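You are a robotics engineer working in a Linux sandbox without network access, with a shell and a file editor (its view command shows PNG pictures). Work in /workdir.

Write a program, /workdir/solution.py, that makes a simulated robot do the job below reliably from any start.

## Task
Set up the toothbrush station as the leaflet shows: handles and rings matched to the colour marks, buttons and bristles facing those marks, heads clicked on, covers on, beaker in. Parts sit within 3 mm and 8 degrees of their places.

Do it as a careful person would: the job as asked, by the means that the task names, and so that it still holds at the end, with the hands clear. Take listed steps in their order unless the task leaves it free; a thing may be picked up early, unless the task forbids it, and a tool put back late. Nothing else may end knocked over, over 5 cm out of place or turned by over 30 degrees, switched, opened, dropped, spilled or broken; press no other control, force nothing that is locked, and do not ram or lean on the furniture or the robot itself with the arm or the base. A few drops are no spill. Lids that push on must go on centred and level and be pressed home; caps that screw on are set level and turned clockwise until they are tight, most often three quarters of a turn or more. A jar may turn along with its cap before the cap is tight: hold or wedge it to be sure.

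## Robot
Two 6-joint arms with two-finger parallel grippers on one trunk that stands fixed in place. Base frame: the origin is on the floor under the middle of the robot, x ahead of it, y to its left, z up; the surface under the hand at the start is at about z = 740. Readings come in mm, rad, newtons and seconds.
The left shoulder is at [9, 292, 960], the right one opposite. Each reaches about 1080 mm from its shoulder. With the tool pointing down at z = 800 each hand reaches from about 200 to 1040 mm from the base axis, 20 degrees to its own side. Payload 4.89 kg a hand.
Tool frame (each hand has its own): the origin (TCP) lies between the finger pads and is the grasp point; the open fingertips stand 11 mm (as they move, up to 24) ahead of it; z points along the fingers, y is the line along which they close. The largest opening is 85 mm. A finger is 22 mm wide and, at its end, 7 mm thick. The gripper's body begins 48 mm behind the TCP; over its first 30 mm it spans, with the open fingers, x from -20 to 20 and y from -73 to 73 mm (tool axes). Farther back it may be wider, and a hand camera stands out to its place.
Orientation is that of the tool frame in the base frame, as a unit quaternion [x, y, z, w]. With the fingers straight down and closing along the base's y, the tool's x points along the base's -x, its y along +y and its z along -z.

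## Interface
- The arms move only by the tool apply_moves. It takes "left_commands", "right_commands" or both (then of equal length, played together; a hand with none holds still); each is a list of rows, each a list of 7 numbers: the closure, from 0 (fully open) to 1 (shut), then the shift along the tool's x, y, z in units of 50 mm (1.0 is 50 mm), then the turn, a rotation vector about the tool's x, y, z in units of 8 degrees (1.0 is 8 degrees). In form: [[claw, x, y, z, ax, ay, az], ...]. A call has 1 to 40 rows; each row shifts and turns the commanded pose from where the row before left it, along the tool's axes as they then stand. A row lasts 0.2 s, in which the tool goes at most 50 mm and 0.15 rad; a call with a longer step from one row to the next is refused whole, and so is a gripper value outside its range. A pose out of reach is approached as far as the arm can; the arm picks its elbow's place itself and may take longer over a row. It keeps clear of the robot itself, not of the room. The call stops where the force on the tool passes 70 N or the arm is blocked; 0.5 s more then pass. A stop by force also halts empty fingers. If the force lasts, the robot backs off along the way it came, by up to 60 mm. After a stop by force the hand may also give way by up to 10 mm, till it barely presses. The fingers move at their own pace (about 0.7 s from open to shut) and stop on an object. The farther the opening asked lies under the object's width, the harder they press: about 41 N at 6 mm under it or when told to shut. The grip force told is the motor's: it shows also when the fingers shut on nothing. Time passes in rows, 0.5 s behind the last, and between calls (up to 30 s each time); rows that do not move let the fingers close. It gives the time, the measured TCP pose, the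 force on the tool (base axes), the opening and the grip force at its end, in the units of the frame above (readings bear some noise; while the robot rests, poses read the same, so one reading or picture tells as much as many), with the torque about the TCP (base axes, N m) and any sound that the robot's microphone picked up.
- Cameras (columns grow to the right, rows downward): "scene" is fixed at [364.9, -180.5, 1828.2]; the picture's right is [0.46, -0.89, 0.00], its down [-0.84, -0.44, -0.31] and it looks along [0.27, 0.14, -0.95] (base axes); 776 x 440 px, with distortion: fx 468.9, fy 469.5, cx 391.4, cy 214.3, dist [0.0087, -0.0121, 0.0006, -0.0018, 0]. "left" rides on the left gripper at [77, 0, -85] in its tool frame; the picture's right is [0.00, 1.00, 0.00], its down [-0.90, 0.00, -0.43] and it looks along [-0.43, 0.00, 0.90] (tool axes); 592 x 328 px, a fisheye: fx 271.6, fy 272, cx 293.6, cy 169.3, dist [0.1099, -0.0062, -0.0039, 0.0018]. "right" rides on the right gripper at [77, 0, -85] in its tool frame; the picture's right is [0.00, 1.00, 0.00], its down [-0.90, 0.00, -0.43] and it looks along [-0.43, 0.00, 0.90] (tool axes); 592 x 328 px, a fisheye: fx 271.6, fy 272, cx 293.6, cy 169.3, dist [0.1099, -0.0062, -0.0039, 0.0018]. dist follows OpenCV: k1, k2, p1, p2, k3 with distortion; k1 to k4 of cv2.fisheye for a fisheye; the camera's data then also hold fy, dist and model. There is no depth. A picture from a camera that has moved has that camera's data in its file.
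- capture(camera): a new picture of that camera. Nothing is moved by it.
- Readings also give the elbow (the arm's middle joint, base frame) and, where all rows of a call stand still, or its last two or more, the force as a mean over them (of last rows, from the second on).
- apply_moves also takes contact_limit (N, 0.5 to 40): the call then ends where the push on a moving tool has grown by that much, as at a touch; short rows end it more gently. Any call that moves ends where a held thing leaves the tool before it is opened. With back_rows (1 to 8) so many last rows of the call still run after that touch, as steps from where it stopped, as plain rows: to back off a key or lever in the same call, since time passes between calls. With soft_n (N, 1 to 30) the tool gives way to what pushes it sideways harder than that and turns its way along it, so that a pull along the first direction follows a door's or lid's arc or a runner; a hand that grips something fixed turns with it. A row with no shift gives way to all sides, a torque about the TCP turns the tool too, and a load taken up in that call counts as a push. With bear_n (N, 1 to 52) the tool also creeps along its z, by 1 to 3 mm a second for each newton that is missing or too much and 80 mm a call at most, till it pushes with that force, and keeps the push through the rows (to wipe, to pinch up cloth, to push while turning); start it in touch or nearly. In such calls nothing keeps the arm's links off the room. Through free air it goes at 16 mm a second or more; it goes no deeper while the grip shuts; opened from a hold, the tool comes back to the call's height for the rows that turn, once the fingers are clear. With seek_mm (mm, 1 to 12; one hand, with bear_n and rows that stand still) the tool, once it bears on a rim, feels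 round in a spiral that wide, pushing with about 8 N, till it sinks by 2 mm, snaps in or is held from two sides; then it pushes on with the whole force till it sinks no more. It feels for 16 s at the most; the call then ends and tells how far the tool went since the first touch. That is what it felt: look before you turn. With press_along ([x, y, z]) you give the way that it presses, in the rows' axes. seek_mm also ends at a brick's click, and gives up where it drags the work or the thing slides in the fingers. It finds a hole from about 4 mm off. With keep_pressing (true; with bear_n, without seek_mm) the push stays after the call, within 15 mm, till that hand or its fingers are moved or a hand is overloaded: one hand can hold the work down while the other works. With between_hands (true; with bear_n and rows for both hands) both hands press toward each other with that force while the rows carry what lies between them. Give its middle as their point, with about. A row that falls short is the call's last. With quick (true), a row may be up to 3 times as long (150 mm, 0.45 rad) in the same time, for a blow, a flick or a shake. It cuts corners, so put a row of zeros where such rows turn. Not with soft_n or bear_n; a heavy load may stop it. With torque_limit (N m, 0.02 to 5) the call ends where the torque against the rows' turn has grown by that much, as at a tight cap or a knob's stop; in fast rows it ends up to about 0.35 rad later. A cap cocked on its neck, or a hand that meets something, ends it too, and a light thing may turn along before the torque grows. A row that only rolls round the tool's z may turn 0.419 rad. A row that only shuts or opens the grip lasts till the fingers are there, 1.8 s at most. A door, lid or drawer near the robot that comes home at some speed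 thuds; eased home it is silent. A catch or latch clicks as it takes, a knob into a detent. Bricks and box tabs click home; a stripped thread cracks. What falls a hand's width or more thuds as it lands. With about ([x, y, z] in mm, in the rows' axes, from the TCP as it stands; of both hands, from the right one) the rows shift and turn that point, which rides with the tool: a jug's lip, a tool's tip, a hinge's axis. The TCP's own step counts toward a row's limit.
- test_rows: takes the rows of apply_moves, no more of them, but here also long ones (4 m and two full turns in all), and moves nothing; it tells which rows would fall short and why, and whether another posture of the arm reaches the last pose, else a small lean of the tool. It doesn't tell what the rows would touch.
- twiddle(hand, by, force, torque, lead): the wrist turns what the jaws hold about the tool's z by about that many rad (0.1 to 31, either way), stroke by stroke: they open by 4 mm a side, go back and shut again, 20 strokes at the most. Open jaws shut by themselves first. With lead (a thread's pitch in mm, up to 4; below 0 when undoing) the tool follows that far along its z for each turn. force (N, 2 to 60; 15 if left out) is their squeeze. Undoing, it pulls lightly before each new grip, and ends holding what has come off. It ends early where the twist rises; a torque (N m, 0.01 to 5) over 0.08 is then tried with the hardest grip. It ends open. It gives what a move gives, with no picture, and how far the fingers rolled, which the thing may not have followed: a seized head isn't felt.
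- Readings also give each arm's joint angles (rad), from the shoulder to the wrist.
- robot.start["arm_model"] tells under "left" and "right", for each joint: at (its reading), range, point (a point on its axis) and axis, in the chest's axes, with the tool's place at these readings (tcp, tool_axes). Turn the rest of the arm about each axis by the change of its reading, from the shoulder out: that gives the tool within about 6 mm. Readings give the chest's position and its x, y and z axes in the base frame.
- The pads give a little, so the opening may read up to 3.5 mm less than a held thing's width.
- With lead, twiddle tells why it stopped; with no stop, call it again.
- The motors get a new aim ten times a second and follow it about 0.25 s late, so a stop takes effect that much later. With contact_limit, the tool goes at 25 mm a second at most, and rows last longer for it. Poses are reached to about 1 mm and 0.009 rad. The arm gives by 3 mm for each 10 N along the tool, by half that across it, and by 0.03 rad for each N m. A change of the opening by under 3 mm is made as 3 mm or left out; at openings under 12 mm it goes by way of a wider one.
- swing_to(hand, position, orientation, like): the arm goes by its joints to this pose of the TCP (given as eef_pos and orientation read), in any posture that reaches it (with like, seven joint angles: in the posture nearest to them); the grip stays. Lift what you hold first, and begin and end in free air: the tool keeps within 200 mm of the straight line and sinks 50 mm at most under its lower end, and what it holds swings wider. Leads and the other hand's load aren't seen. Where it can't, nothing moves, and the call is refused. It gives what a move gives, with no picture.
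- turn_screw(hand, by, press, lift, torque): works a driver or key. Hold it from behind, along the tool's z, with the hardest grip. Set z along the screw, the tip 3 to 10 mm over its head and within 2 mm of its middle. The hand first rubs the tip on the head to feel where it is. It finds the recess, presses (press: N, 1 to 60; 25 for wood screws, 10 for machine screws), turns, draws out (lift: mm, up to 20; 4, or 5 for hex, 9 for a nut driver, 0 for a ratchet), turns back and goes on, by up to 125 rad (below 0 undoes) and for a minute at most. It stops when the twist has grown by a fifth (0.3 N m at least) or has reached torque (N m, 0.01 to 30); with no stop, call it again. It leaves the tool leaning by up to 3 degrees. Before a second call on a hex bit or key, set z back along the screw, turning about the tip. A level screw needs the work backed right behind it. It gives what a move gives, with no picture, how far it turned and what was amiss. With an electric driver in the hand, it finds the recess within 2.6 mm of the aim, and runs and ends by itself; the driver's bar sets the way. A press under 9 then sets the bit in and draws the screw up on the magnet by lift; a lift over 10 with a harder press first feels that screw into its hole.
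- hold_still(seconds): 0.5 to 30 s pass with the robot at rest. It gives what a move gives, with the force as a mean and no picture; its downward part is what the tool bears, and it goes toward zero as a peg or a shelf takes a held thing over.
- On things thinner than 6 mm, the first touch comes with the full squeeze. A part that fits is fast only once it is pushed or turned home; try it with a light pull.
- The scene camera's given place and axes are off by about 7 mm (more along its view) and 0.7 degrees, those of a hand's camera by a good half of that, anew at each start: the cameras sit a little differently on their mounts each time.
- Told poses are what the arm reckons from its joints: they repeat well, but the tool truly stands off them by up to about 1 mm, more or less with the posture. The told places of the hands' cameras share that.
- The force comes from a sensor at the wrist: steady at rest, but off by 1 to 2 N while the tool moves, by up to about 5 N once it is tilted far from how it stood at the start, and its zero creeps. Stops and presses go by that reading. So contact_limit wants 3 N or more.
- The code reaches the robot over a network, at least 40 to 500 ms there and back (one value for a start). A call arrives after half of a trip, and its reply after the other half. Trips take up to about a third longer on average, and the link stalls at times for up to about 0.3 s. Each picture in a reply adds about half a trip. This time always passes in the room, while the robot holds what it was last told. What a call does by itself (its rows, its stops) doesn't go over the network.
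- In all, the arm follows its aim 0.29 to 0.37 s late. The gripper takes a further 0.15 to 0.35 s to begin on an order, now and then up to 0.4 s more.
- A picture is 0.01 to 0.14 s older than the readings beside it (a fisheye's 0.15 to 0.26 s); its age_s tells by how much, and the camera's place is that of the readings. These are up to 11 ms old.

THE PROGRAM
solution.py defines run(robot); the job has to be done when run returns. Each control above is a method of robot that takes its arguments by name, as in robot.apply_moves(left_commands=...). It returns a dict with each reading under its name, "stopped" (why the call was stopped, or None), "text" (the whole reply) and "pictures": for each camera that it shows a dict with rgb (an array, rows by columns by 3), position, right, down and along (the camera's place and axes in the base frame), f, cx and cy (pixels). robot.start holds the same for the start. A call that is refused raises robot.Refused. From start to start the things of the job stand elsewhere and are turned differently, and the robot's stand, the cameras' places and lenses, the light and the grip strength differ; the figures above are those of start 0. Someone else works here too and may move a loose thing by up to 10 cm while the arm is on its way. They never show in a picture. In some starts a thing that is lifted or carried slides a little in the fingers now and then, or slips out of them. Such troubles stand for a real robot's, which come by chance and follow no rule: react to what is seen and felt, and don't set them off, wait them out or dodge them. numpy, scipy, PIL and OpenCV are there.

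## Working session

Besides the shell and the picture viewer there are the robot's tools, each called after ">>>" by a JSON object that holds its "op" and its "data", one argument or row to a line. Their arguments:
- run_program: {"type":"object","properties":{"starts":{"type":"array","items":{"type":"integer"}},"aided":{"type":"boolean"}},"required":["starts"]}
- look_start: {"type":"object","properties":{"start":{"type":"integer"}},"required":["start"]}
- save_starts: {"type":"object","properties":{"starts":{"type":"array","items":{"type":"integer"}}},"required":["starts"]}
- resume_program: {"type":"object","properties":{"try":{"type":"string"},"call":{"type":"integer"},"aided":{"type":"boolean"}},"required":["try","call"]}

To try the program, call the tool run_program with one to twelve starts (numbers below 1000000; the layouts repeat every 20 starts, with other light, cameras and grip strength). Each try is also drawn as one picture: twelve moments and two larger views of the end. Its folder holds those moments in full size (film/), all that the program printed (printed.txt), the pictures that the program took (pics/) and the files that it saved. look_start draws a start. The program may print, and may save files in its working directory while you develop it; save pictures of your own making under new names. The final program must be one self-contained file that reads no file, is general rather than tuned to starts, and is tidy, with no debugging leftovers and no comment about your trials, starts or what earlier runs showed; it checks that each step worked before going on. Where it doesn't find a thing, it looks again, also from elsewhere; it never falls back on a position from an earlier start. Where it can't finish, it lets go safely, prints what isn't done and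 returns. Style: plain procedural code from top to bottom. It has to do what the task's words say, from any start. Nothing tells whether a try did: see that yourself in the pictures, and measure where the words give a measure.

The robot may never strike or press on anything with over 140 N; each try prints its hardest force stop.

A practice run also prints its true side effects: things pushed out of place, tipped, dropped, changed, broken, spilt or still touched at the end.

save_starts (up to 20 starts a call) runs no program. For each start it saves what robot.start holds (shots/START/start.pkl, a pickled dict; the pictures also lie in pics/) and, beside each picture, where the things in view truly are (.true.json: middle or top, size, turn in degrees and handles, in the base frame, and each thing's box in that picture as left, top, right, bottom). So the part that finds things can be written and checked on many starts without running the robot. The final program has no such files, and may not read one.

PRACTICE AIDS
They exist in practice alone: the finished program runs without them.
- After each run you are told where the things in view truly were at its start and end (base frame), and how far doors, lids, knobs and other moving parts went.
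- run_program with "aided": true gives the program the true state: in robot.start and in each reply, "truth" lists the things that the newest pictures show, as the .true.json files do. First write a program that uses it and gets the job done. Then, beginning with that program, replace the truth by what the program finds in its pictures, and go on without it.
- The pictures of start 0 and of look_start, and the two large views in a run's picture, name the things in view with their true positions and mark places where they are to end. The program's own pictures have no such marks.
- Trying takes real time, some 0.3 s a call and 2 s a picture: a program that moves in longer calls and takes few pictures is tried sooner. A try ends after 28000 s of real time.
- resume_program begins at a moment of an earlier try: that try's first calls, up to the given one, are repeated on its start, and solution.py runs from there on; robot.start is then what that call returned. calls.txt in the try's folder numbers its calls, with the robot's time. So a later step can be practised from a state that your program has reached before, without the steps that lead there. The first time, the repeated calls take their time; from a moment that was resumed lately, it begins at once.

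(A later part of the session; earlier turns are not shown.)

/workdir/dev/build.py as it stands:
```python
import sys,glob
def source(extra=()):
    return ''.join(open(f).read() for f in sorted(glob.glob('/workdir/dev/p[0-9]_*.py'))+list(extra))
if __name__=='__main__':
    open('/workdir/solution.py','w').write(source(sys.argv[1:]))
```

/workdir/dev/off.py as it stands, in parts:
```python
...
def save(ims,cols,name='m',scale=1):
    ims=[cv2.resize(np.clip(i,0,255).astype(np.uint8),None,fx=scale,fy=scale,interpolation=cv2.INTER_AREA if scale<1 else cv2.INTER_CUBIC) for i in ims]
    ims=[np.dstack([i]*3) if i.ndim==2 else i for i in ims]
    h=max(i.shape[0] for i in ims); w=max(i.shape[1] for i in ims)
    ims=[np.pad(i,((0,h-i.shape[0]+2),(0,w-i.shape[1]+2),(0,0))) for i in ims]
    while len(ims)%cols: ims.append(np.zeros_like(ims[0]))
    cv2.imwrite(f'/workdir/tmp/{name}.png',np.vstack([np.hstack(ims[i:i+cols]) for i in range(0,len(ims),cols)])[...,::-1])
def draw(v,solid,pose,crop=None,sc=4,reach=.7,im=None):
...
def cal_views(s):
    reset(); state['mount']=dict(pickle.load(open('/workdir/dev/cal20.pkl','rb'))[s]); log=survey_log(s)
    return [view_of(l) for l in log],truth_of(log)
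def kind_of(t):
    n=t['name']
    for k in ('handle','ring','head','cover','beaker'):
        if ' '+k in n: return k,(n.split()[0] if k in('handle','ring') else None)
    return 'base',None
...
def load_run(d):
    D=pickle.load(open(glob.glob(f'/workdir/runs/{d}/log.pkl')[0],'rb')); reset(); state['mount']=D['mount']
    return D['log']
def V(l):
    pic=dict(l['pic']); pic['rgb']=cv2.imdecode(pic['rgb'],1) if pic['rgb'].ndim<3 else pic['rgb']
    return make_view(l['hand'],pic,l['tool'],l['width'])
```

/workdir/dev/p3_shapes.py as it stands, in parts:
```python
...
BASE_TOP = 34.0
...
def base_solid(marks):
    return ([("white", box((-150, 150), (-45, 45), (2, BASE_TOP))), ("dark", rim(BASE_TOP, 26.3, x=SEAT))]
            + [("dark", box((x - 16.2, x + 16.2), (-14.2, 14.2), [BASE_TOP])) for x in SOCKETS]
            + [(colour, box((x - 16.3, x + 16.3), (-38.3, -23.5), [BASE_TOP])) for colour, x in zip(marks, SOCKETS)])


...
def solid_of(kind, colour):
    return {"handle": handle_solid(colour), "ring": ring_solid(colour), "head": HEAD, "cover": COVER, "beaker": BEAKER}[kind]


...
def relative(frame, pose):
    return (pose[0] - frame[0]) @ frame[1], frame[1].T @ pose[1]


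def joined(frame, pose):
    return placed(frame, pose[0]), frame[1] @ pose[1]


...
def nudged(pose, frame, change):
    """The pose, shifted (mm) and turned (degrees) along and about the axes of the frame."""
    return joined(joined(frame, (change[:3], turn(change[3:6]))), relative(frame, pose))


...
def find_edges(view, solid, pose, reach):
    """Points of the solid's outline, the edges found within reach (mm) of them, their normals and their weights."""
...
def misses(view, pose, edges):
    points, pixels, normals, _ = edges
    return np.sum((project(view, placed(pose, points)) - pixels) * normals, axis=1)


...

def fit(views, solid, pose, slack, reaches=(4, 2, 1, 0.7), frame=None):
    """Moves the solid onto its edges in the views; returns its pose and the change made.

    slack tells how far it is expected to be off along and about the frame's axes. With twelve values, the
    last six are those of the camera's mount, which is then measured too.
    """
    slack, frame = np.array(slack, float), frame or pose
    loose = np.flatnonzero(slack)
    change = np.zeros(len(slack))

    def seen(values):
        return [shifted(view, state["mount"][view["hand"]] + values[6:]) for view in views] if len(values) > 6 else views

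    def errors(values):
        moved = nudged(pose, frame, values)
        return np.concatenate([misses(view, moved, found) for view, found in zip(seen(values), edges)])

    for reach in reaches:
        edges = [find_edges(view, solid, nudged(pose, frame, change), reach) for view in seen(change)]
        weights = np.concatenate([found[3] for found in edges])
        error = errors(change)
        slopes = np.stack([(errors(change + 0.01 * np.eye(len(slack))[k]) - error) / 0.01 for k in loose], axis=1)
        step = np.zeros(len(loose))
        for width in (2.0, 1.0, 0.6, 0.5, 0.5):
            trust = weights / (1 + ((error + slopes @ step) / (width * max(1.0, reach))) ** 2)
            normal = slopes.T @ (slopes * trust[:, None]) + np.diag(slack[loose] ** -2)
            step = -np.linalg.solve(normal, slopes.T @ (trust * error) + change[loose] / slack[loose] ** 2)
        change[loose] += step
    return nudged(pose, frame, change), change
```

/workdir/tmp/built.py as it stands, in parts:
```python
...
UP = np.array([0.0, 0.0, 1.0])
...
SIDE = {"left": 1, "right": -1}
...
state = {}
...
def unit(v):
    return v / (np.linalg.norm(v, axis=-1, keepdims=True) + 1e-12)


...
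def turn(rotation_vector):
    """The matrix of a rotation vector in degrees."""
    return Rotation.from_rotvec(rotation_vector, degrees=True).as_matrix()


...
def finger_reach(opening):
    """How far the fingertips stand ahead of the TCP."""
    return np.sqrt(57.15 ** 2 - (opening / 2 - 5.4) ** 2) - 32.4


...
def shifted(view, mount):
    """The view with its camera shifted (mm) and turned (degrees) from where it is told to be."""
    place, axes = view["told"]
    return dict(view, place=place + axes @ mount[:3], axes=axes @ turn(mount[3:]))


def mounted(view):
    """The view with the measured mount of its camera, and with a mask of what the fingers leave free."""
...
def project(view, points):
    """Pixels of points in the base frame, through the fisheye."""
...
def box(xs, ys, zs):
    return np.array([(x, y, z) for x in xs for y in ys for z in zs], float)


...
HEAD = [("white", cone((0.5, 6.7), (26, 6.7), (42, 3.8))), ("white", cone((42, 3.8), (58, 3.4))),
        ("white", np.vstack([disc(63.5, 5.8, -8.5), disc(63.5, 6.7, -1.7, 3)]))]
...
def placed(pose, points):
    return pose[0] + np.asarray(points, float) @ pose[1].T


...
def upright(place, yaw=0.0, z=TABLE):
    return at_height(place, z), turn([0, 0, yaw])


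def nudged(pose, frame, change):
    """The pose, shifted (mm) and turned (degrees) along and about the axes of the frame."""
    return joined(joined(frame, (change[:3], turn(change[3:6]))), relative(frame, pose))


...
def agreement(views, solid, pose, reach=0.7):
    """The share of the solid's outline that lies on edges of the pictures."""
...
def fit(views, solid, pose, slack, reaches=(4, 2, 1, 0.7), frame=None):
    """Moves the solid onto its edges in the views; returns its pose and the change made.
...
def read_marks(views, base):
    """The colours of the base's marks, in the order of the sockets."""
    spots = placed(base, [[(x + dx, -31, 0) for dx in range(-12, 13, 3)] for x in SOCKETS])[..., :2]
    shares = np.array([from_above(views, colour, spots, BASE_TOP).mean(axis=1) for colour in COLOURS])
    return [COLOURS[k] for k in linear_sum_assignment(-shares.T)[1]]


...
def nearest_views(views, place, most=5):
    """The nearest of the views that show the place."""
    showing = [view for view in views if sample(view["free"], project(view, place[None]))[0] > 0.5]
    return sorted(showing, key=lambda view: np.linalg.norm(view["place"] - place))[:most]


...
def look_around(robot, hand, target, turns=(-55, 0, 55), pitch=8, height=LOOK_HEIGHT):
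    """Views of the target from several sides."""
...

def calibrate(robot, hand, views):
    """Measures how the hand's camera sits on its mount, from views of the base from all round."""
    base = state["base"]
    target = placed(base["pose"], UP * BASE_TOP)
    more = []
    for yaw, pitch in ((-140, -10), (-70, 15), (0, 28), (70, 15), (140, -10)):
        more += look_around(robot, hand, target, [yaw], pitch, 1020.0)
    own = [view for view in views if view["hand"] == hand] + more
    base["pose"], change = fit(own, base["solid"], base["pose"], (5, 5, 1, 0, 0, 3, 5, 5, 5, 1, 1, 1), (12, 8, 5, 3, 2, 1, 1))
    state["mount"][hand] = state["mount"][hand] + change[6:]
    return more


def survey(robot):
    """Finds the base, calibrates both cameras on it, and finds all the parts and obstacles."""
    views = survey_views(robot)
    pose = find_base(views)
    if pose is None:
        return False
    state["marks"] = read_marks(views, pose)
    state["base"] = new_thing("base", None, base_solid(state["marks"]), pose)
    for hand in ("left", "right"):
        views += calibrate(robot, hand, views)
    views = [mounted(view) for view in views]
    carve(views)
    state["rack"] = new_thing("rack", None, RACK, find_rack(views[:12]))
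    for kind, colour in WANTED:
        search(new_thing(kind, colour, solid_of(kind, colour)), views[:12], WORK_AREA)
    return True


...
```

View /workdir/tmp/m.png

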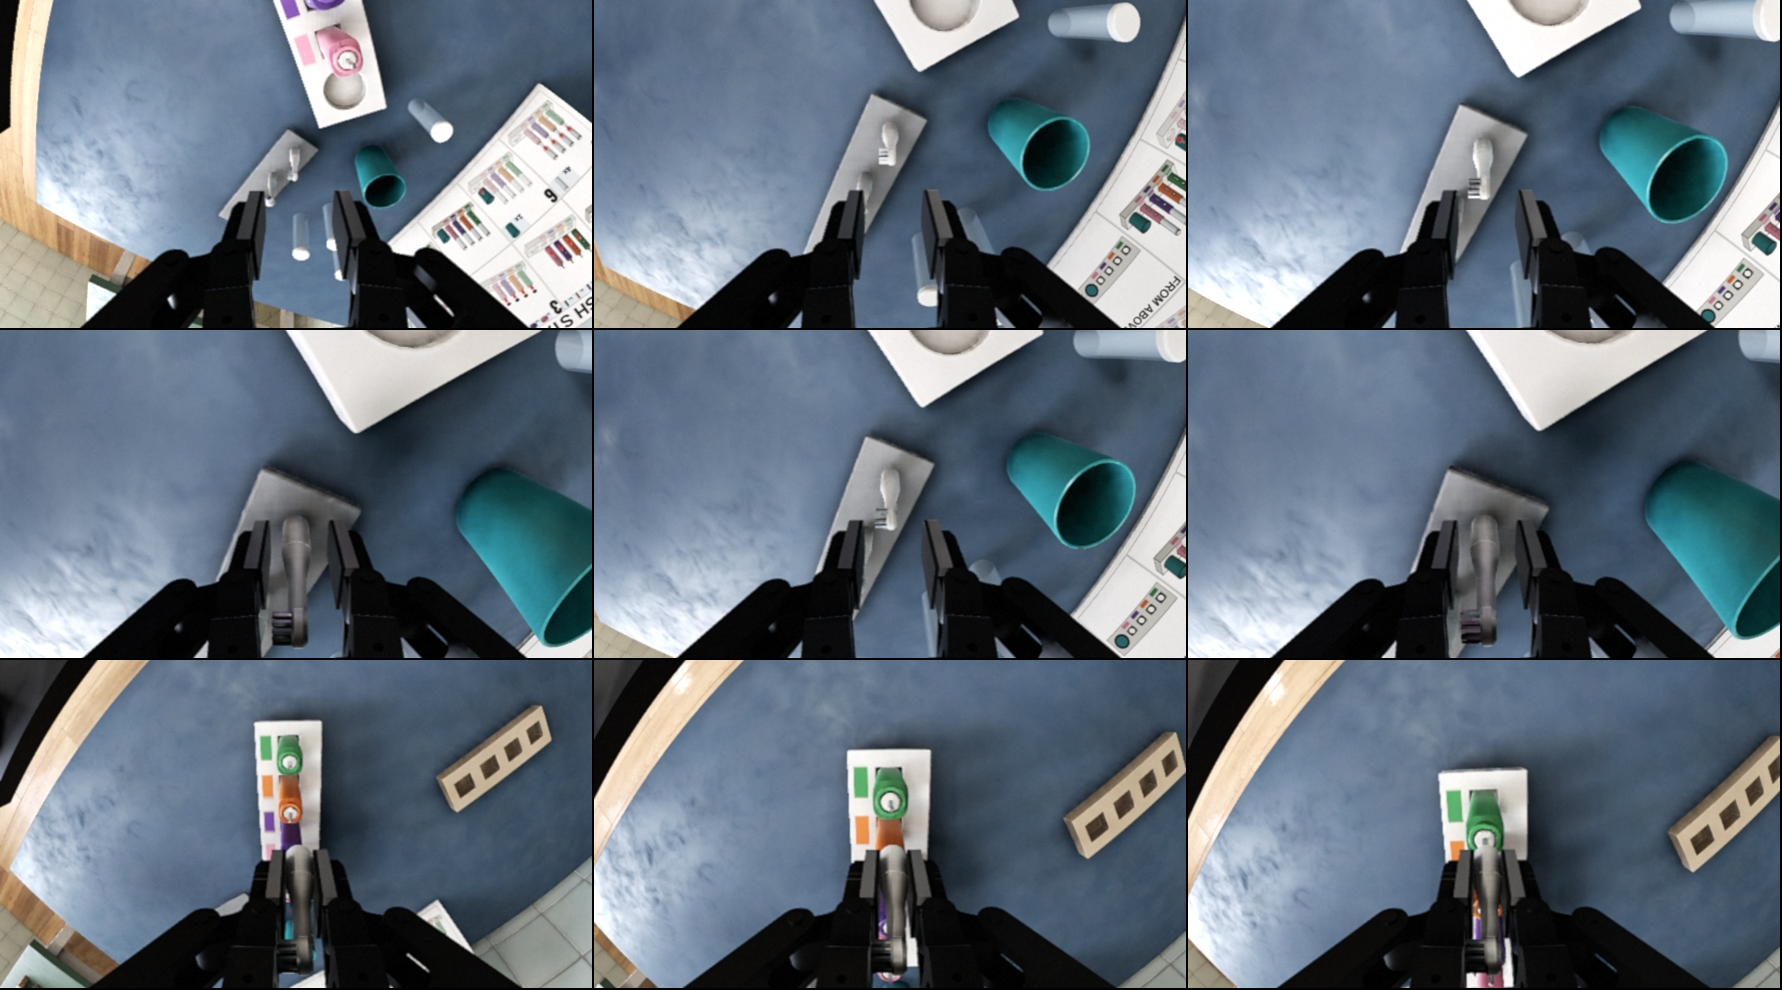

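```bash
cd /workdir && cat > tmp/a2.py <<'EOF'
exec(open('/workdir/dev/off.py').read())
p=upright((500,0),-37.)
for i in range(36):
    p=nudged(p,p,np.array([.01,0,0,0,0,.013]))
    if i%7==0: print(i,abs(p[1]@p[1].T-np.eye(3)).max())
L=load_run('017_start0')
SH=[('any',q) for _,q in HEAD]
ims=[]
for i in (121,122,123,139,140,141):
    v=V(L[i]); t=min([t for t in L[i]['truth'] if 'head' in t['name']],key=lambda t:np.linalg.norm(t['centre'][:2]-v['tool'][0][:2]))
    p=upright(t['centre'],t['yaw'],748); p=(placed(p,[0,.9,0]),p[1])
    for S in (HEAD,SH):
        q,c=fit([v],S,p,(2,2,0,0,0,5),(2.5,1.2,.7)); print(i,c,round(agreement([v],S,q,1.),2),end=' | ')
    print(); ims.append(draw(v,SH,q,70,3))
save(ims,3)
EOF
python3 tmp/a2.py; tail -2 runs/017_start0/out.txt
```

```text
0 2.2581326719352305e-17
7 3.5860203695392556e-13
14 7.848746097494086e-10
21 1.7172919621888383e-06
28 0.003764776718432117
35 6609.993078437286
121 [ 0.64  1.25  0.    0.    0.   -0.55] 0.52 | 121 [ 0.64  1.27  0.    0.    0.   -0.54] 0.54 | 
122 [ 0.87  1.24  0.    0.    0.   -0.19] 0.51 | 122 [ 0.92  1.3   0.    0.    0.   -2.84] 0.57 | 
123 [-1.31 -0.15  0.    0.    0.   -1.46] 0.24 | 123 [1.37 1.64 0.   0.   0.   2.47] 0.58 | 
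139 [0.77 1.23 0.   0.   0.   0.43] 0.5 | 139 [0.8  1.23 0.   0.   0.   0.18] 0.54 | 
140 [ 0.62  1.49  0.    0.    0.   -0.5 ] 0.49 | 140 [ 0.76  1.5   0.    0.    0.   -1.17] 0.54 | 
141 [-1.26 -0.05  0.    0.    0.    2.85] 0.22 | 141 [ 1.38  1.74  0.    0.    0.   -0.19] 0.58 | 

end t 1017.10 calls 519 real 1131.86 cpu 136.23
```

```bash
cd /workdir && cat > tmp/a3.py <<'EOF'
exec(open('/workdir/dev/off.py').read())
L=load_run('017_start0')
def tips(o):
    y,z=o/2,finger_reach(o)
    return [('dark',box((-11,11),(s*y,s*(y+7.3)),(z-30,z))) for s in(-1,1)]
ims=[]
for i,x0s in ((2,(100,380)),(121,(215,300))):
    v=V(L[i]); v['free'][:]=1
    im=draw(v,tips(v['opening']),v['tool'],None,6,1.5)
    for x0 in x0s: ims.append(np.clip(255*(im[170*6:270*6,x0*6:(x0+100)*6]/255.)**.6,0,255))
save(ims,4,scale=.8)
EOF
python3 tmp/a3.py
```

```text
(no output)
```

View /workdir/tmp/m.png

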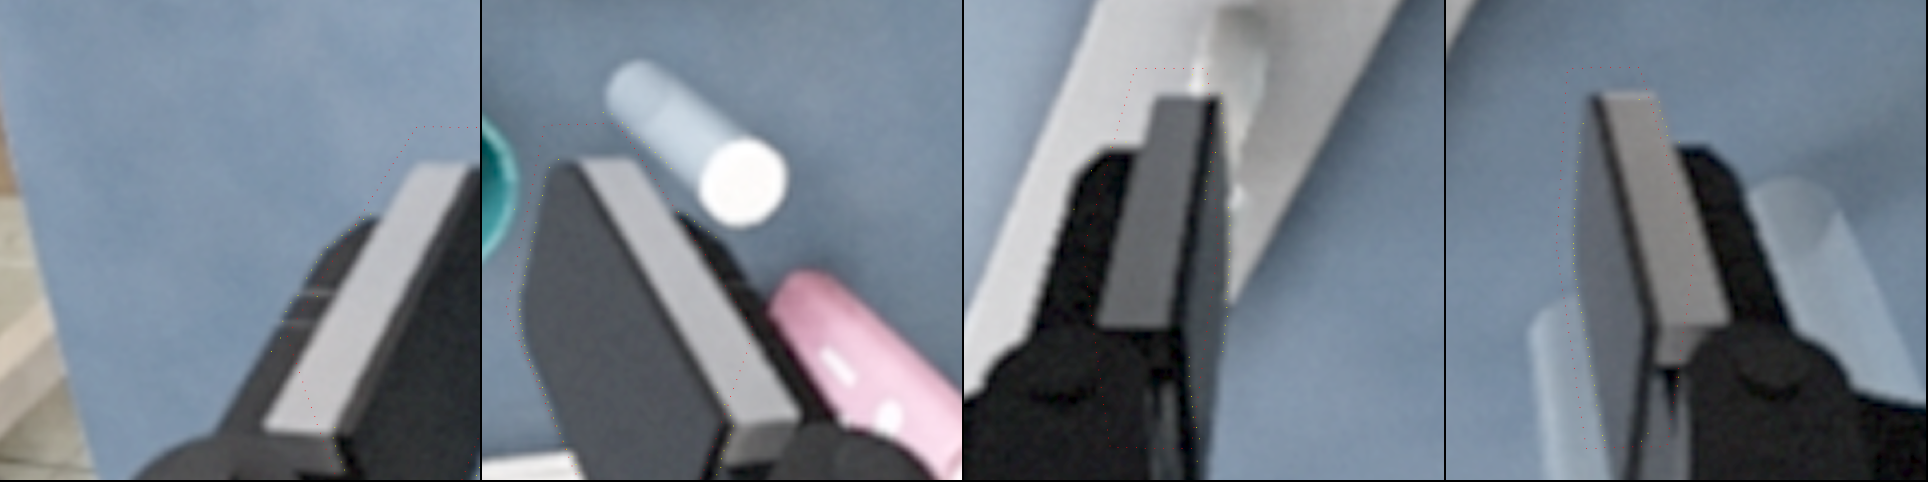

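```bash
cd /workdir && cat > tmp/a4.py <<'EOF'
exec(open('/workdir/dev/off.py').read())
def tips(o,dz=0):
    y,z=o/2,finger_reach(o)+dz
    return [('any',box((-11,11),(s*y,s*(y+6.3)),(z-30,z))) for s in(-1,1)]
def tipview(v):
    f=np.zeros_like(v['free']); y,z=v['opening']/2,finger_reach(v['opening'])
    for s in(-1,1):
        cv2.fillConvexPoly(f,cv2.convexHull(project(v,placed(v['tool'],box((-16,16),(s*(y-4),s*(y+4.5)),(z-25,z+6)))).round().astype(np.int32)),1)
        cv2.fillConvexPoly(f,cv2.convexHull(project(v,placed(v['tool'],box((6,16),(s*(y+5),s*(y+14)),(z-35,z-6)))).round().astype(np.int32)),0)
    return dict(v,free=f)
R=[]
for s in range(20):
    Vs,T=cal_views(s)
    for h in ('left','right'):
        vs=[tipview(v) for v in Vs if v['hand']==h][:11]
        cs=[fit([v],tips(85.0,-3),v['tool'],(9,9,9,0,0,0),(4,2,1,.6))[1][:3] for v in vs]
        c=np.median(cs,0); R.append(c); print(s,h[0],c,np.std(cs,0),'mount',state['mount'][h],end='\n' if s<4 else '\r')
R=np.array(R); print(); print(R[0::2].mean(0),R[0::2].std(0),R[1::2].mean(0),R[1::2].std(0))
M=np.array([[m[h] for h in('left','right')] for m in pickle.load(open('dev/cal20.pkl','rb')).values()]); print(M.mean(0),M.std(0))
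EOF
python3 tmp/a4.py | tr '\r' '\n' | (head -8; tail -5)
```

```text
0 l [0.38 0.76 1.01] [0.56 0.68 0.26] mount [ 4.97  1.68  5.58 -0.02  0.2  -0.36]
0 r [-0.38  0.71  1.73] [0.86 0.72 0.31] mount [-2.16  3.58 -2.71 -0.63  0.05  0.2 ]
1 l [1.24 0.02 1.62] [0.6  0.62 0.19] mount [ 1.12  1.58 -0.78  0.16  0.23 -0.13]
1 r [1.72 0.89 2.13] [0.8  0.8  0.29] mount [ 2.07  2.85  8.68 -0.05  0.29 -0.14]
2 l [-0.34  0.77  1.22] [0.69 0.52 0.23] mount [ 1.57 -0.09 14.65  0.34  0.09 -0.33]
2 r [-0.87  0.61  1.33] [0.83 0.61 0.25] mount [-0.02  3.9   5.26  0.07  0.53 -0.19]
3 l [0.99 1.97 1.43] [0.7  1.05 0.22] mount [ 4.07  0.83 -5.79  0.02  0.07  0.43]
3 r [-0.29  1.43  1.53] [0.97 1.13 0.24] mount [-1.57 -2.28 -0.73  0.29 -0.03  0.08]
```

```bash
cd /workdir && sed -i "s/end='\\\\n' if s<4 else '\\\\r'/end='\\\\n'/; s/print(s,h\[0\],c,np.std(cs,0),'mount',state\['mount'\]\[h\],/print(s,h[0],c,/" tmp/a4.py && python3 tmp/a4.py > tmp/o.txt; head -40 tmp/o.txt | paste - - - - ; tail -5 tmp/o.txt
```

```text
0 l [0.38 0.76 1.01]	0 r [-0.38  0.71  1.73]	1 l [1.24 0.02 1.62]	1 r [1.72 0.89 2.13]
2 l [-0.34  0.77  1.22]	2 r [-0.87  0.61  1.33]	3 l [0.99 1.97 1.43]	3 r [-0.29  1.43  1.53]
4 l [-0.74 -0.52  0.89]	4 r [ 0.66 -0.98  1.61]	5 l [0.29 0.36 1.93]	5 r [ 0.02 -0.29  1.66]
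6 l [-0.19  1.01  1.14]	6 r [-0.81  1.86  0.94]	7 l [1.37 1.99 2.07]	7 r [0.35 1.88 2.26]
8 l [ 0.19 -0.3   1.81]	8 r [ 0.64 -0.77  1.61]	9 l [ 0.49 -0.42  1.2 ]	9 r [ 0.82 -1.12  1.53]
10 l [0.63 1.01 1.19]	10 r [0.89 1.7  2.62]	11 l [-0.32  0.2   1.19]	11 r [ 0.38 -0.14  2.05]
12 l [ 0.88 -0.05  1.71]	12 r [ 1.23 -0.3   1.5 ]	13 l [ 0.35 -0.18  0.73]	13 r [2.3  0.51 2.  ]
14 l [-0.28 -0.66  1.59]	14 r [ 0.73 -1.03  2.67]	15 l [-0.86  0.7   1.41]	15 r [0.07 0.36 1.66]
16 l [ 1.05 -0.39  1.46]	16 r [2.15 0.49 2.29]	17 l [0.36 0.57 1.1 ]	17 r [0.28 1.29 0.77]
18 l [ 1.45 -0.36  0.64]	18 r [1.13 1.58 0.75]	19 l [0.58 0.12 1.06]	19 r [0.87 0.37 1.22]

[0.38 0.33 1.32] [0.66 0.75 0.38] [0.59 0.45 1.69] [0.84 0.96 0.53]
[[ 1.3   0.4  -0.84  0.05 -0.02  0.05]
 [-0.01  0.27  2.12 -0.17  0.12  0.02]] [[2.37 1.96 5.06 0.26 0.31 0.26]
 [2.02 2.3  5.01 0.27 0.26 0.2 ]]
```

```bash
cd /workdir && cat > tmp/a4.py <<'EOF'
exec(open('/workdir/dev/off.py').read())
def tips(o,dz=0):
    y,z=o/2,finger_reach(o)+dz
    return [('dark',box((-11,11),(s*y,s*(y+6.3)),(z-30,z))) for s in(-1,1)]
def tipview(v):
    f=np.zeros_like(v['free']); y,z=v['opening']/2,finger_reach(v['opening'])-2
    for s in(-1,1):
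        for a,b in (((7,s*y,z),(-8,s*y,z)),((-11,s*y,z-4),(-11,s*y,z-24))):
            p=project(v,placed(v['tool'],[a,b])); n=unit(p[1]-p[0])[::-1]*[1,-1]*9
            cv2.fillConvexPoly(f,np.array([p[0]+n,p[1]+n,p[1]-n,p[0]-n]).round().astype(np.int32),1)
    return dict(v,free=f)
R=[];ims=[]
for s in range(20):
    Vs,T=cal_views(s)
    for h in ('left','right'):
        vs=[tipview(v) for v in Vs if v['hand']==h][:11]
        cs=[fit([v],tips(85.0,-2),v['tool'],(9,9,9,0,0,0),(3,2,1,.6))[1][:3] for v in vs]
        c=np.median(cs,0); R.append(c); print(s,h[0],c,np.median(abs(cs-c),0)[1:2])
R=np.array(R); print(); print(R[0::2].mean(0),R[0::2].std(0),R[1::2].mean(0),R[1::2].std(0))
EOF
python3 tmp/a4.py > tmp/o.txt; head -40 tmp/o.txt | paste - - - - ; tail -2 tmp/o.txt; python3 -c "
import pickle
for s in (0,7,9):
    d=pickle.load(open(f'/workdir/shots/{s}/start.pkl','rb'))['pictures']
    print([{k:d[h][k] for k in ('f','fy','cx','cy','dist')} for h in ('left','right')])"
```

```text
0 l [0.3  0.76 0.06] [0.26]	0 r [-0.38  0.7   0.86] [0.35]	1 l [1.26 0.02 0.69] [0.12]	1 r [1.71 0.89 1.14] [0.48]
2 l [-0.38  0.76  0.28] [0.33]	2 r [-0.92  0.59  0.41] [0.18]	3 l [0.97 1.97 0.56] [0.49]	3 r [-0.32  1.43  0.58] [0.37]
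4 l [-0.76 -0.54  0.01] [0.38]	4 r [ 0.6  -1.    0.66] [0.27]	5 l [0.26 0.35 0.98] [0.38]	5 r [ 0.01 -0.29  0.72] [0.3]
6 l [-0.19  1.02  0.24] [0.29]	6 r [-0.78  1.86 -0.03] [0.12]	7 l [1.36 2.01 1.16] [0.15]	7 r [0.33 1.89 1.21] [0.2]
8 l [ 0.18 -0.31  0.93] [0.51]	8 r [ 0.58 -0.79  0.67] [0.2]	9 l [ 0.52 -0.44  0.28] [0.27]	9 r [ 0.81 -1.11  0.55] [0.25]
10 l [0.78 1.01 0.25] [0.34]	10 r [0.88 1.7  1.64] [0.33]	11 l [-0.34  0.19  0.28] [0.17]	11 r [ 0.33 -0.15  1.1 ] [0.38]
12 l [ 0.78 -0.07  0.81] [0.33]	12 r [ 1.2  -0.3   0.54] [0.27]	13 l [ 0.39 -0.18 -0.17] [0.28]	13 r [2.29 0.51 1.  ] [0.23]
14 l [-0.33 -0.67  0.66] [0.4]	14 r [ 0.66 -1.04  1.61] [0.39]	15 l [-0.85  0.69  0.47] [0.18]	15 r [0.04 0.37 0.79] [0.41]
16 l [ 1.02 -0.38  0.56] [0.32]	16 r [2.16 0.49 1.34] [0.25]	17 l [0.35 0.57 0.15] [0.13]	17 r [ 0.21  1.27 -0.17] [0.29]
18 l [ 1.46 -0.37 -0.26] [0.36]	18 r [ 1.08  1.57 -0.13] [0.26]	19 l [0.5  0.12 0.18] [0.29]	19 r [0.86 0.35 0.32] [0.21]

[0.36 0.33 0.41] [0.66 0.75 0.37] [0.57 0.45 0.74] [0.84 0.96 0.51]
[{'f': 271.6, 'fy': 272.0, 'cx': 293.6, 'cy': 169.3, 'dist': array([ 0.1099, -0.0062, -0.0039,  0.0018])}, {'f': 271.6, 'fy': 272.0, 'cx': 293.6, 'cy': 169.3, 'dist': array([ 0.1099, -0.0062, -0.0039,  0.0018])}]
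[{'f': 271.6, 'fy': 272.0, 'cx': 293.6, 'cy': 169.3, 'dist': array([ 0.1099, -0.0062, -0.0039,  0.0018])}, {'f': 271.6, 'fy': 272.0, 'cx': 293.6, 'cy': 169.3, 'dist': array([ 0.1099, -0.0062, -0.0039,  0.0018])}]
[{'f': 271.6, 'fy': 272.0, 'cx': 293.6, 'cy': 169.3, 'dist': array([ 0.1099, -0.0062, -0.0039,  0.0018])}, {'f': 271.6, 'fy': 272.0, 'cx': 293.6, 'cy': 169.3, 'dist': array([ 0.1099, -0.0062, -0.0039,  0.0018])}]
```

```bash
cd /workdir && python3 - <<'EOF'
import re
s=open('dev/p3_shapes.py').read()
i=s.index('def fit(')
s=s[:i]+'''def settle(sightings_of, slack, reaches):
    """The values for which solids lie best on their edges; slack tells how large each is expected to be.

    sightings_of gives a list of (view, solid, pose) for the values. Edges are sought within each reach in turn.
    """
    slack = np.array(slack, float)
    loose = np.flatnonzero(slack)
    values = np.zeros(len(slack))

    def errors(tried):
        return np.concatenate([misses(view, pose, found) for (view, _, pose), found in zip(sightings_of(tried), edges)])

    for reach in reaches:
        edges = [find_edges(*sighting, reach) for sighting in sightings_of(values)]
        weights = np.concatenate([found[3] for found in edges])
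        error = errors(values)
        slopes = np.stack([(errors(values + 0.01 * np.eye(len(slack))[k]) - error) / 0.01 for k in loose], axis=1)
        step = np.zeros(len(loose))
        for width in (2.0, 1.0, 0.6, 0.5, 0.5):
            trust = weights / (1 + ((error + slopes @ step) / (width * max(1.0, reach))) ** 2)
            normal = slopes.T @ (slopes * trust[:, None]) + np.diag(slack[loose] ** -2)
            step = -np.linalg.solve(normal, slopes.T @ (trust * error) + values[loose] / slack[loose] ** 2)
        values[loose] += step
    return values


def fit(views, solid, pose, slack, reaches=(4, 2, 1, 0.7), frame=None):
    """The pose in which the solid lies on its edges in the views; slack is meant along and about the frame's axes."""
    def sightings_of(change):
        moved = nudged(pose, frame or pose, change)
        return [(view, solid, moved) for view in views]

    return nudged(pose, frame or pose, settle(sightings_of, slack, reaches))
'''
s=s.replace('''    return joined(joined(frame, (change[:3], turn(change[3:6]))), relative(frame, pose))''','''    swing = turn(frame[1] @ change[3:6])
    return placed(frame, change[:3]) + swing @ (pose[0] - frame[0]), swing @ pose[1]''')
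s=s.replace('''COVER = ''','''SHADED_HEAD = [("any", points) for _, points in HEAD]
COVER = ''',1)
open('dev/p3_shapes.py','w').write(s)
for f in ('p4_find','p6_look','p7_work'):
    s=open(f'dev/{f}.py').read()
    # drop the [0] after fit(...)
    out='';i=0
    for m in re.finditer(r'(?<![a-z_])fit\(',s):
        if m.start()<i: continue
        j=m.end();d=1
        while d: d+={'(':1,')':-1}.get(s[j],0); j+=1
        out+=s[i:j]; i=j+(3 if s[j:j+3]=='[0]' else 0)
    s=out+s[i:]
    if f=='p6_look':
        a=s.index('def calibrate('); b=s.index('def survey(robot)')
        s=s[:a]+'''def fingertip_sighting(view):
    """The fingertips as a solid, with a view that is free only along their inner edges."""
    y, z = view["opening"] / 2, finger_reach(view["opening"]) - 1.4
    free = np.zeros_like(view["free"])
    for side in (-y, y):
        for ends in ([(7, side, z), (-8, side, z)], [(-11, side, z - 4), (-11, side, z - 24)]):
            a, b = project(view, placed(view["tool"], ends))
            across = unit(b - a)[::-1] * [12, -12]
            cv2.fillConvexPoly(free, np.int32([a + across, b + across, b - across, a - across]), 1)
    return dict(view, free=free), [("dark", box((-10.6, 11.4), (side, side * 1.15), (z - 30, z))) for side in (-y, y)]


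def measure_mount(hand, views):
    """Measures how the hand's camera sits on its mount, from how its views show the base and the fingertips."""
    base = state["base"]
    tips = [fingertip_sighting(mounted(view)) for view in views]

    def sightings_of(values):
        mount, pose = state["mount"][hand] + values[6:], nudged(base["pose"], base["pose"], values)
        return ([(shifted(view, mount), base["solid"], pose) for view in views]
                + [(shifted(view, mount), solid, view["tool"]) for view, solid in tips])

    values = settle(sightings_of, (5, 5, 1, 0, 0, 3, 5, 5, 5, 1, 1, 1), (12, 8, 5, 3, 2, 1, 1) if not tips else (2.5, 1.5, 1, 1))
    base["pose"] = nudged(base["pose"], base["pose"], values)
    state["mount"][hand] = state["mount"][hand] + values[6:]


def calibrate(robot, hand, views):
    """Looks at the base from all round to calibrate the hand's camera; returns the new views."""
    target = placed(state["base"]["pose"], UP * BASE_TOP)
    more = []
    for yaw, pitch in ((-140, -10), (-70, 15), (0, 28), (70, 15), (140, -10)):
        more += look_around(robot, hand, target, [yaw], pitch, 1020.0)
    measure_mount(hand, [view for view in views if view["hand"] == hand] + more)
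    return more


'''+s[b:]
        s=s.replace('''    base = state["base"]
    tips = [fingertip_sighting(mounted(view)) for view in views]

    def sightings_of(values):
        mount, pose = state["mount"][hand] + values[6:], nudged(base["pose"], base["pose"], values)
        return ([(shifted(view, mount), base["solid"], pose) for view in views]
                + [(shifted(view, mount), solid, view["tool"]) for view, solid in tips])

    values = settle(sightings_of, (5, 5, 1, 0, 0, 3, 5, 5, 5, 1, 1, 1), (12, 8, 5, 3, 2, 1, 1) if not tips else (2.5, 1.5, 1, 1))
    base["pose"] = nudged(base["pose"], base["pose"], values)
    state["mount"][hand] = state["mount"][hand] + values[6:]
''','''    base, tips = state["base"], []

    def sightings_of(values):
        mount, pose = state["mount"][hand] + values[6:], nudged(base["pose"], base["pose"], values)
        return ([(shifted(view, mount), base["solid"], pose) for view in views]
                + [(shifted(view, mount), solid, view["tool"]) for view, solid in tips])

    for reaches in ((12, 8, 5, 3, 2, 1), (2.5, 1.5, 1, 1)):
        values = settle(sightings_of, (5, 5, 1, 0, 0, 3, 5, 5, 5, 1, 1, 1), reaches)
        base["pose"] = nudged(base["pose"], base["pose"], values)
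        state["mount"][hand] = state["mount"][hand] + values[6:]
        tips = [fingertip_sighting(mounted(view)) for view in views]
''')
    open(f'dev/{f}.py','w').write(s)
EOF
grep -n "fit(" dev/p[467]*.py | cut -c1-170
cat > tmp/a5.py <<'EOF'
exec(open('/workdir/dev/off.py').read())
OUT={}
E={0:[],1:[]}
for s in range(20):
    Vs,T=cal_views(s); old=dict(state['mount'])
    tb=[t for t in T if 'base' in t['name']][0]
    for k in (0,1):
        if k:
            state['mount']={h:np.zeros(6) for h in SIDE}; Vs=[mounted(v) for v in Vs]
            p=upright(tb['centre'],tb['yaw']); state['base']=dict(pose=p,solid=base_solid(read_marks(Vs,p)))
            for h in SIDE: measure_mount(h,[v for v in Vs if v['hand']==h])
            Vs=[mounted(v) for v in Vs]; OUT[s]=dict(state['mount'])
        for t in T:
            kd,col=kind_of(t)
            if kd in('ring','beaker'):
                for h in SIDE:
                    nv=nearest_views([v for v in Vs if v['hand']==h],t['centre'],3)
                    if len(nv)==3 and np.linalg.norm(nv[2]['place']-t['centre'])<470:
                        E[k].append(fit(nv,solid_of(kd,col),upright(t['centre']),(5,5,0,0,0,0))[0][:2]-t['centre'][:2])
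pickle.dump(OUT,open('dev/cal20b.pkl','wb'))
for k in E: a=np.array(E[k]); a=a[abs(a).max(1)<5]; print(len(a),a.mean(0),a.std(0))
print(OUT[0])
EOF
time python3 tmp/a5.py
```

```text
dev/p4_find.py:59:    return fit(views, base_solid([]), pose, (5, 5, 0, 0, 0, 3), (8, 5, 3)) if score > 0.45 else None
dev/p4_find.py:81:    return fit(views, RACK, pose, (5, 5, 0, 0, 0, 3), (6, 3, 1.5)) if score > 0.15 else None
dev/p4_find.py:115:            pose = fit(near, solid, upright(place), (8, 8, 0, 0, 0, 0), (8, 4, 2, 1))
dev/p4_find.py:124:    starts = [fit(views, solid, (pose[0], pose[1] @ turn([0, 0, yaw])), (2, 2, 0, 0, 0, 10), (2, 1)) for yaw in yaws]
dev/p4_find.py:126:    return fit(views, solid, best, (2, 2, 0.3, 0, 0, 15), (1.2, 1, 0.7))
dev/p6_look.py:99:    pose = fit(near, thing["solid"], thing["pose"], (3, 3, 0, 0, 0, 0), (3, 1.5, 1))
dev/p6_look.py:109:    pose = fit(views, fixture["solid"], old, (3, 3, 0.5, 0, 0, 1), (3, 1.5, 1))
dev/p7_work.py:23:        pose = fit(close_views[-2:] + views * (len(close_views) == 1), solid, part["pose"], slack_of(kind, 2, 5), (2.5, 1.2, 0.7))
dev/p7_work.py:49:    best = fit([view], solid, known, (0.5, 0.5, 0.3, 0.3, 0.7, yaw), (1.5, 0.8, 0.6), pads)
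dev/p7_work.py:53:        pose = fit([view], solid, start, (3, 0.5, 5, 0.5, 6, yaw), (4, 2, 1, 0.6), pads)
dev/p7_work.py:83:    base["pose"] = fit(views, near, base["pose"], (2, 2, 0.3, 0, 0, 0.5), (2, 1, 0.7))
dev/p7_work.py:90:    foot = fit(views, solid, foot, (0.5, 0.5, 0.3, 0.5, 0.5, 1), (2, 1, 0.6))
dev/p7_work.py:169:    poses = [fit(views, solid, (goal[0] + UP * lift, goal[1]), (1.5, 1.5, 2, 1, 1, yaw), (3, 1.5, 0.7)) for lift in (0, 4.5, 9)]Traceback (most recent call last):
  File "/workdir/tmp/a5.py", line 17, in <module>
    nv=nearest_views([v for v in Vs if v['hand']==h],t['centre'],3)
  File "/workdir/tmp/built.py", line 555, in nearest_views
    showing = [view for view in views if sample(view["free"], project(view, place[None]))[0] > 0.5]
                                                                            ~~~~~^^^^^^
TypeError: list indices must be integers or slices, not NoneType

real	0m0.652s
user	0m0.742s
sys	0m0.054s
```

```bash
cd /workdir && sed -i "s/^    tb=\[t for/    for t in T: t['centre']=np.array(t['centre'],float)\n    tb=[t for/" tmp/a5.py && time python3 tmp/a5.py
```

```text
100 [ 0.02 -0.46] [1.2  1.05]
100 [-0.   -0.44] [1.18 1.1 ]
{'left': array([ 3.89,  1.33,  5.45, -0.05,  0.34, -0.37]), 'right': array([-3.15,  2.52, -3.11, -0.81,  0.18,  0.21])}
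real	0m35.855s
user	0m35.728s
sys	0m0.346s
```

```bash
cd /workdir && cat > tmp/a6.py <<'EOF'
exec(open('/workdir/dev/off.py').read())
C=pickle.load(open('dev/cal20b.pkl','rb'))
for s in range(0,20,2):
    Vs,T=cal_views(s); state['mount']=C[s]; Vs=[mounted(v) for v in Vs]
    tb=[t for t in T if 'base' in t['name']][0]
    p=upright(tb['centre'],tb['yaw']); S=base_solid(read_marks(Vs,p)); out=[]
    for h in SIDE:
        vs=[v for v in Vs if v['hand']==h]; tips=[fingertip_sighting(v) for v in vs]
        def sh(v,x): return dict(shifted(v,state['mount'][h]+x[6:12]),focal=v['focal']*(1+x[12]/100),middle=v['middle']+x[13:15],dist=v['dist']+[x[15]/100,0,0,0])
        def so(x): return [(sh(v,x),S,nudged(p,p,x)) for v in vs]+[(sh(v,x),so_,v['tool']) for v,so_ in tips]
        x=settle(so,(5,5,1,1,1,3,5,5,5,1,1,1,1,5,5,2),(3,2,1,1)); out.append(x[[2,3,4,12,13,14,15]])
    print(s,*out)
EOF
time python3 tmp/a6.py
```

```text
0 [ 0.53 -0.21  0.    0.05 -2.1  -0.94 -0.08] [-0.03 -0.42  0.    0.39 -1.54 -0.89 -0.23]
2 [ 0.1  -0.22  0.05  0.27 -0.84 -0.55 -0.45] [ 0.32 -0.03  0.16  0.56 -1.96 -0.67 -0.48]
4 [ 1.17  0.11 -0.05  0.05  1.65 -0.73 -0.14] [ 1.4  -0.21 -0.05  0.2   1.92  0.21 -0.26]
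6 [-0.09 -0.39  0.09  0.15 -0.97 -0.46 -0.47] [ 0.25  0.06  0.03  0.43 -2.6  -2.47  0.09]
8 [-0.16 -0.22 -0.03  0.42  0.51 -0.16 -0.06] [-0.29  0.25  0.09  0.16  2.24 -0.31  0.1 ]
10 [ 0.24 -0.51  0.02 -0.2  -2.04 -0.21 -0.03] [-0.57 -0.27  0.05  0.42 -2.68  0.41  0.34]
12 [-0.34 -0.16  0.13  0.09 -0.17  0.07  0.05] [ 0.43 -0.25  0.07  0.    0.72 -0.08  0.08]
14 [ 0.17 -0.27 -0.14  0.51  0.1  -1.03  0.02] [ 0.01  0.04 -0.01  0.23  3.09 -0.03 -0.17]
16 [-0.   -0.06  0.06 -0.09  0.36  0.46  0.3 ] [-1.03  0.07  0.13  0.11 -1.35  0.68  0.16]
18 [ 0.68 -0.35  0.06 -0.19  0.1  -0.21  0.22] [ 0.19 -0.14  0.18 -0.17 -2.85  0.84  0.39]
real	0m10.703s
user	0m10.585s
sys	0m0.311s
```

```bash
cd /workdir && sed -i 's/tips=\[fingertip_sighting(v) for v in vs\]/tips=[]/' tmp/a6.py && python3 tmp/a6.py
```

```text
0 [ 0.57 -0.22  0.03  0.15 -1.23 -0.76  0.02] [-0.03 -0.46 -0.02 -0.02  0.19 -1.02  0.02]
2 [ 0.23 -0.27  0.07  0.13 -1.18  0.19 -0.15] [ 0.8  -0.22  0.13  0.26 -0.56 -0.38 -0.2 ]
4 [ 1.36  0.04 -0.03 -0.45 -0.13 -0.41  0.15] [ 1.45 -0.15 -0.03  0.28 -0.26 -0.18 -0.31]
6 [ 0.07 -0.44  0.09  0.3  -1.01 -0.07 -0.43] [ 0.7  -0.04  0.    0.98 -0.48  0.44 -0.24]
8 [-0.23 -0.25 -0.02 -0.   -0.38 -0.14  0.07] [-0.51  0.24  0.06  0.1  -0.21  0.37  0.31]
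10 [ 0.31 -0.46  0.03  0.21 -1.41 -0.85 -0.32] [-0.34 -0.27  0.08  0.6  -0.81 -0.72 -0.1 ]
12 [-0.38 -0.13  0.13 -0.06 -0.15 -0.31  0.01] [ 0.37 -0.21  0.08 -0.1  -0.06 -0.54  0.04]
14 [ 0.42 -0.33 -0.15  1.2  -0.98 -0.32 -0.26] [-0.4  -0.    0.   -0.25  1.38 -1.43  0.06]
16 [ 0.   -0.12  0.07 -0.09  0.03  0.19  0.23] [-0.79  0.12  0.11  0.25 -1.54  0.08 -0.25]
18 [ 1.02 -0.36  0.09  0.76 -1.36 -0.67 -0.59] [ 0.42 -0.13  0.18  0.03 -1.61 -0.01  0.03]
```

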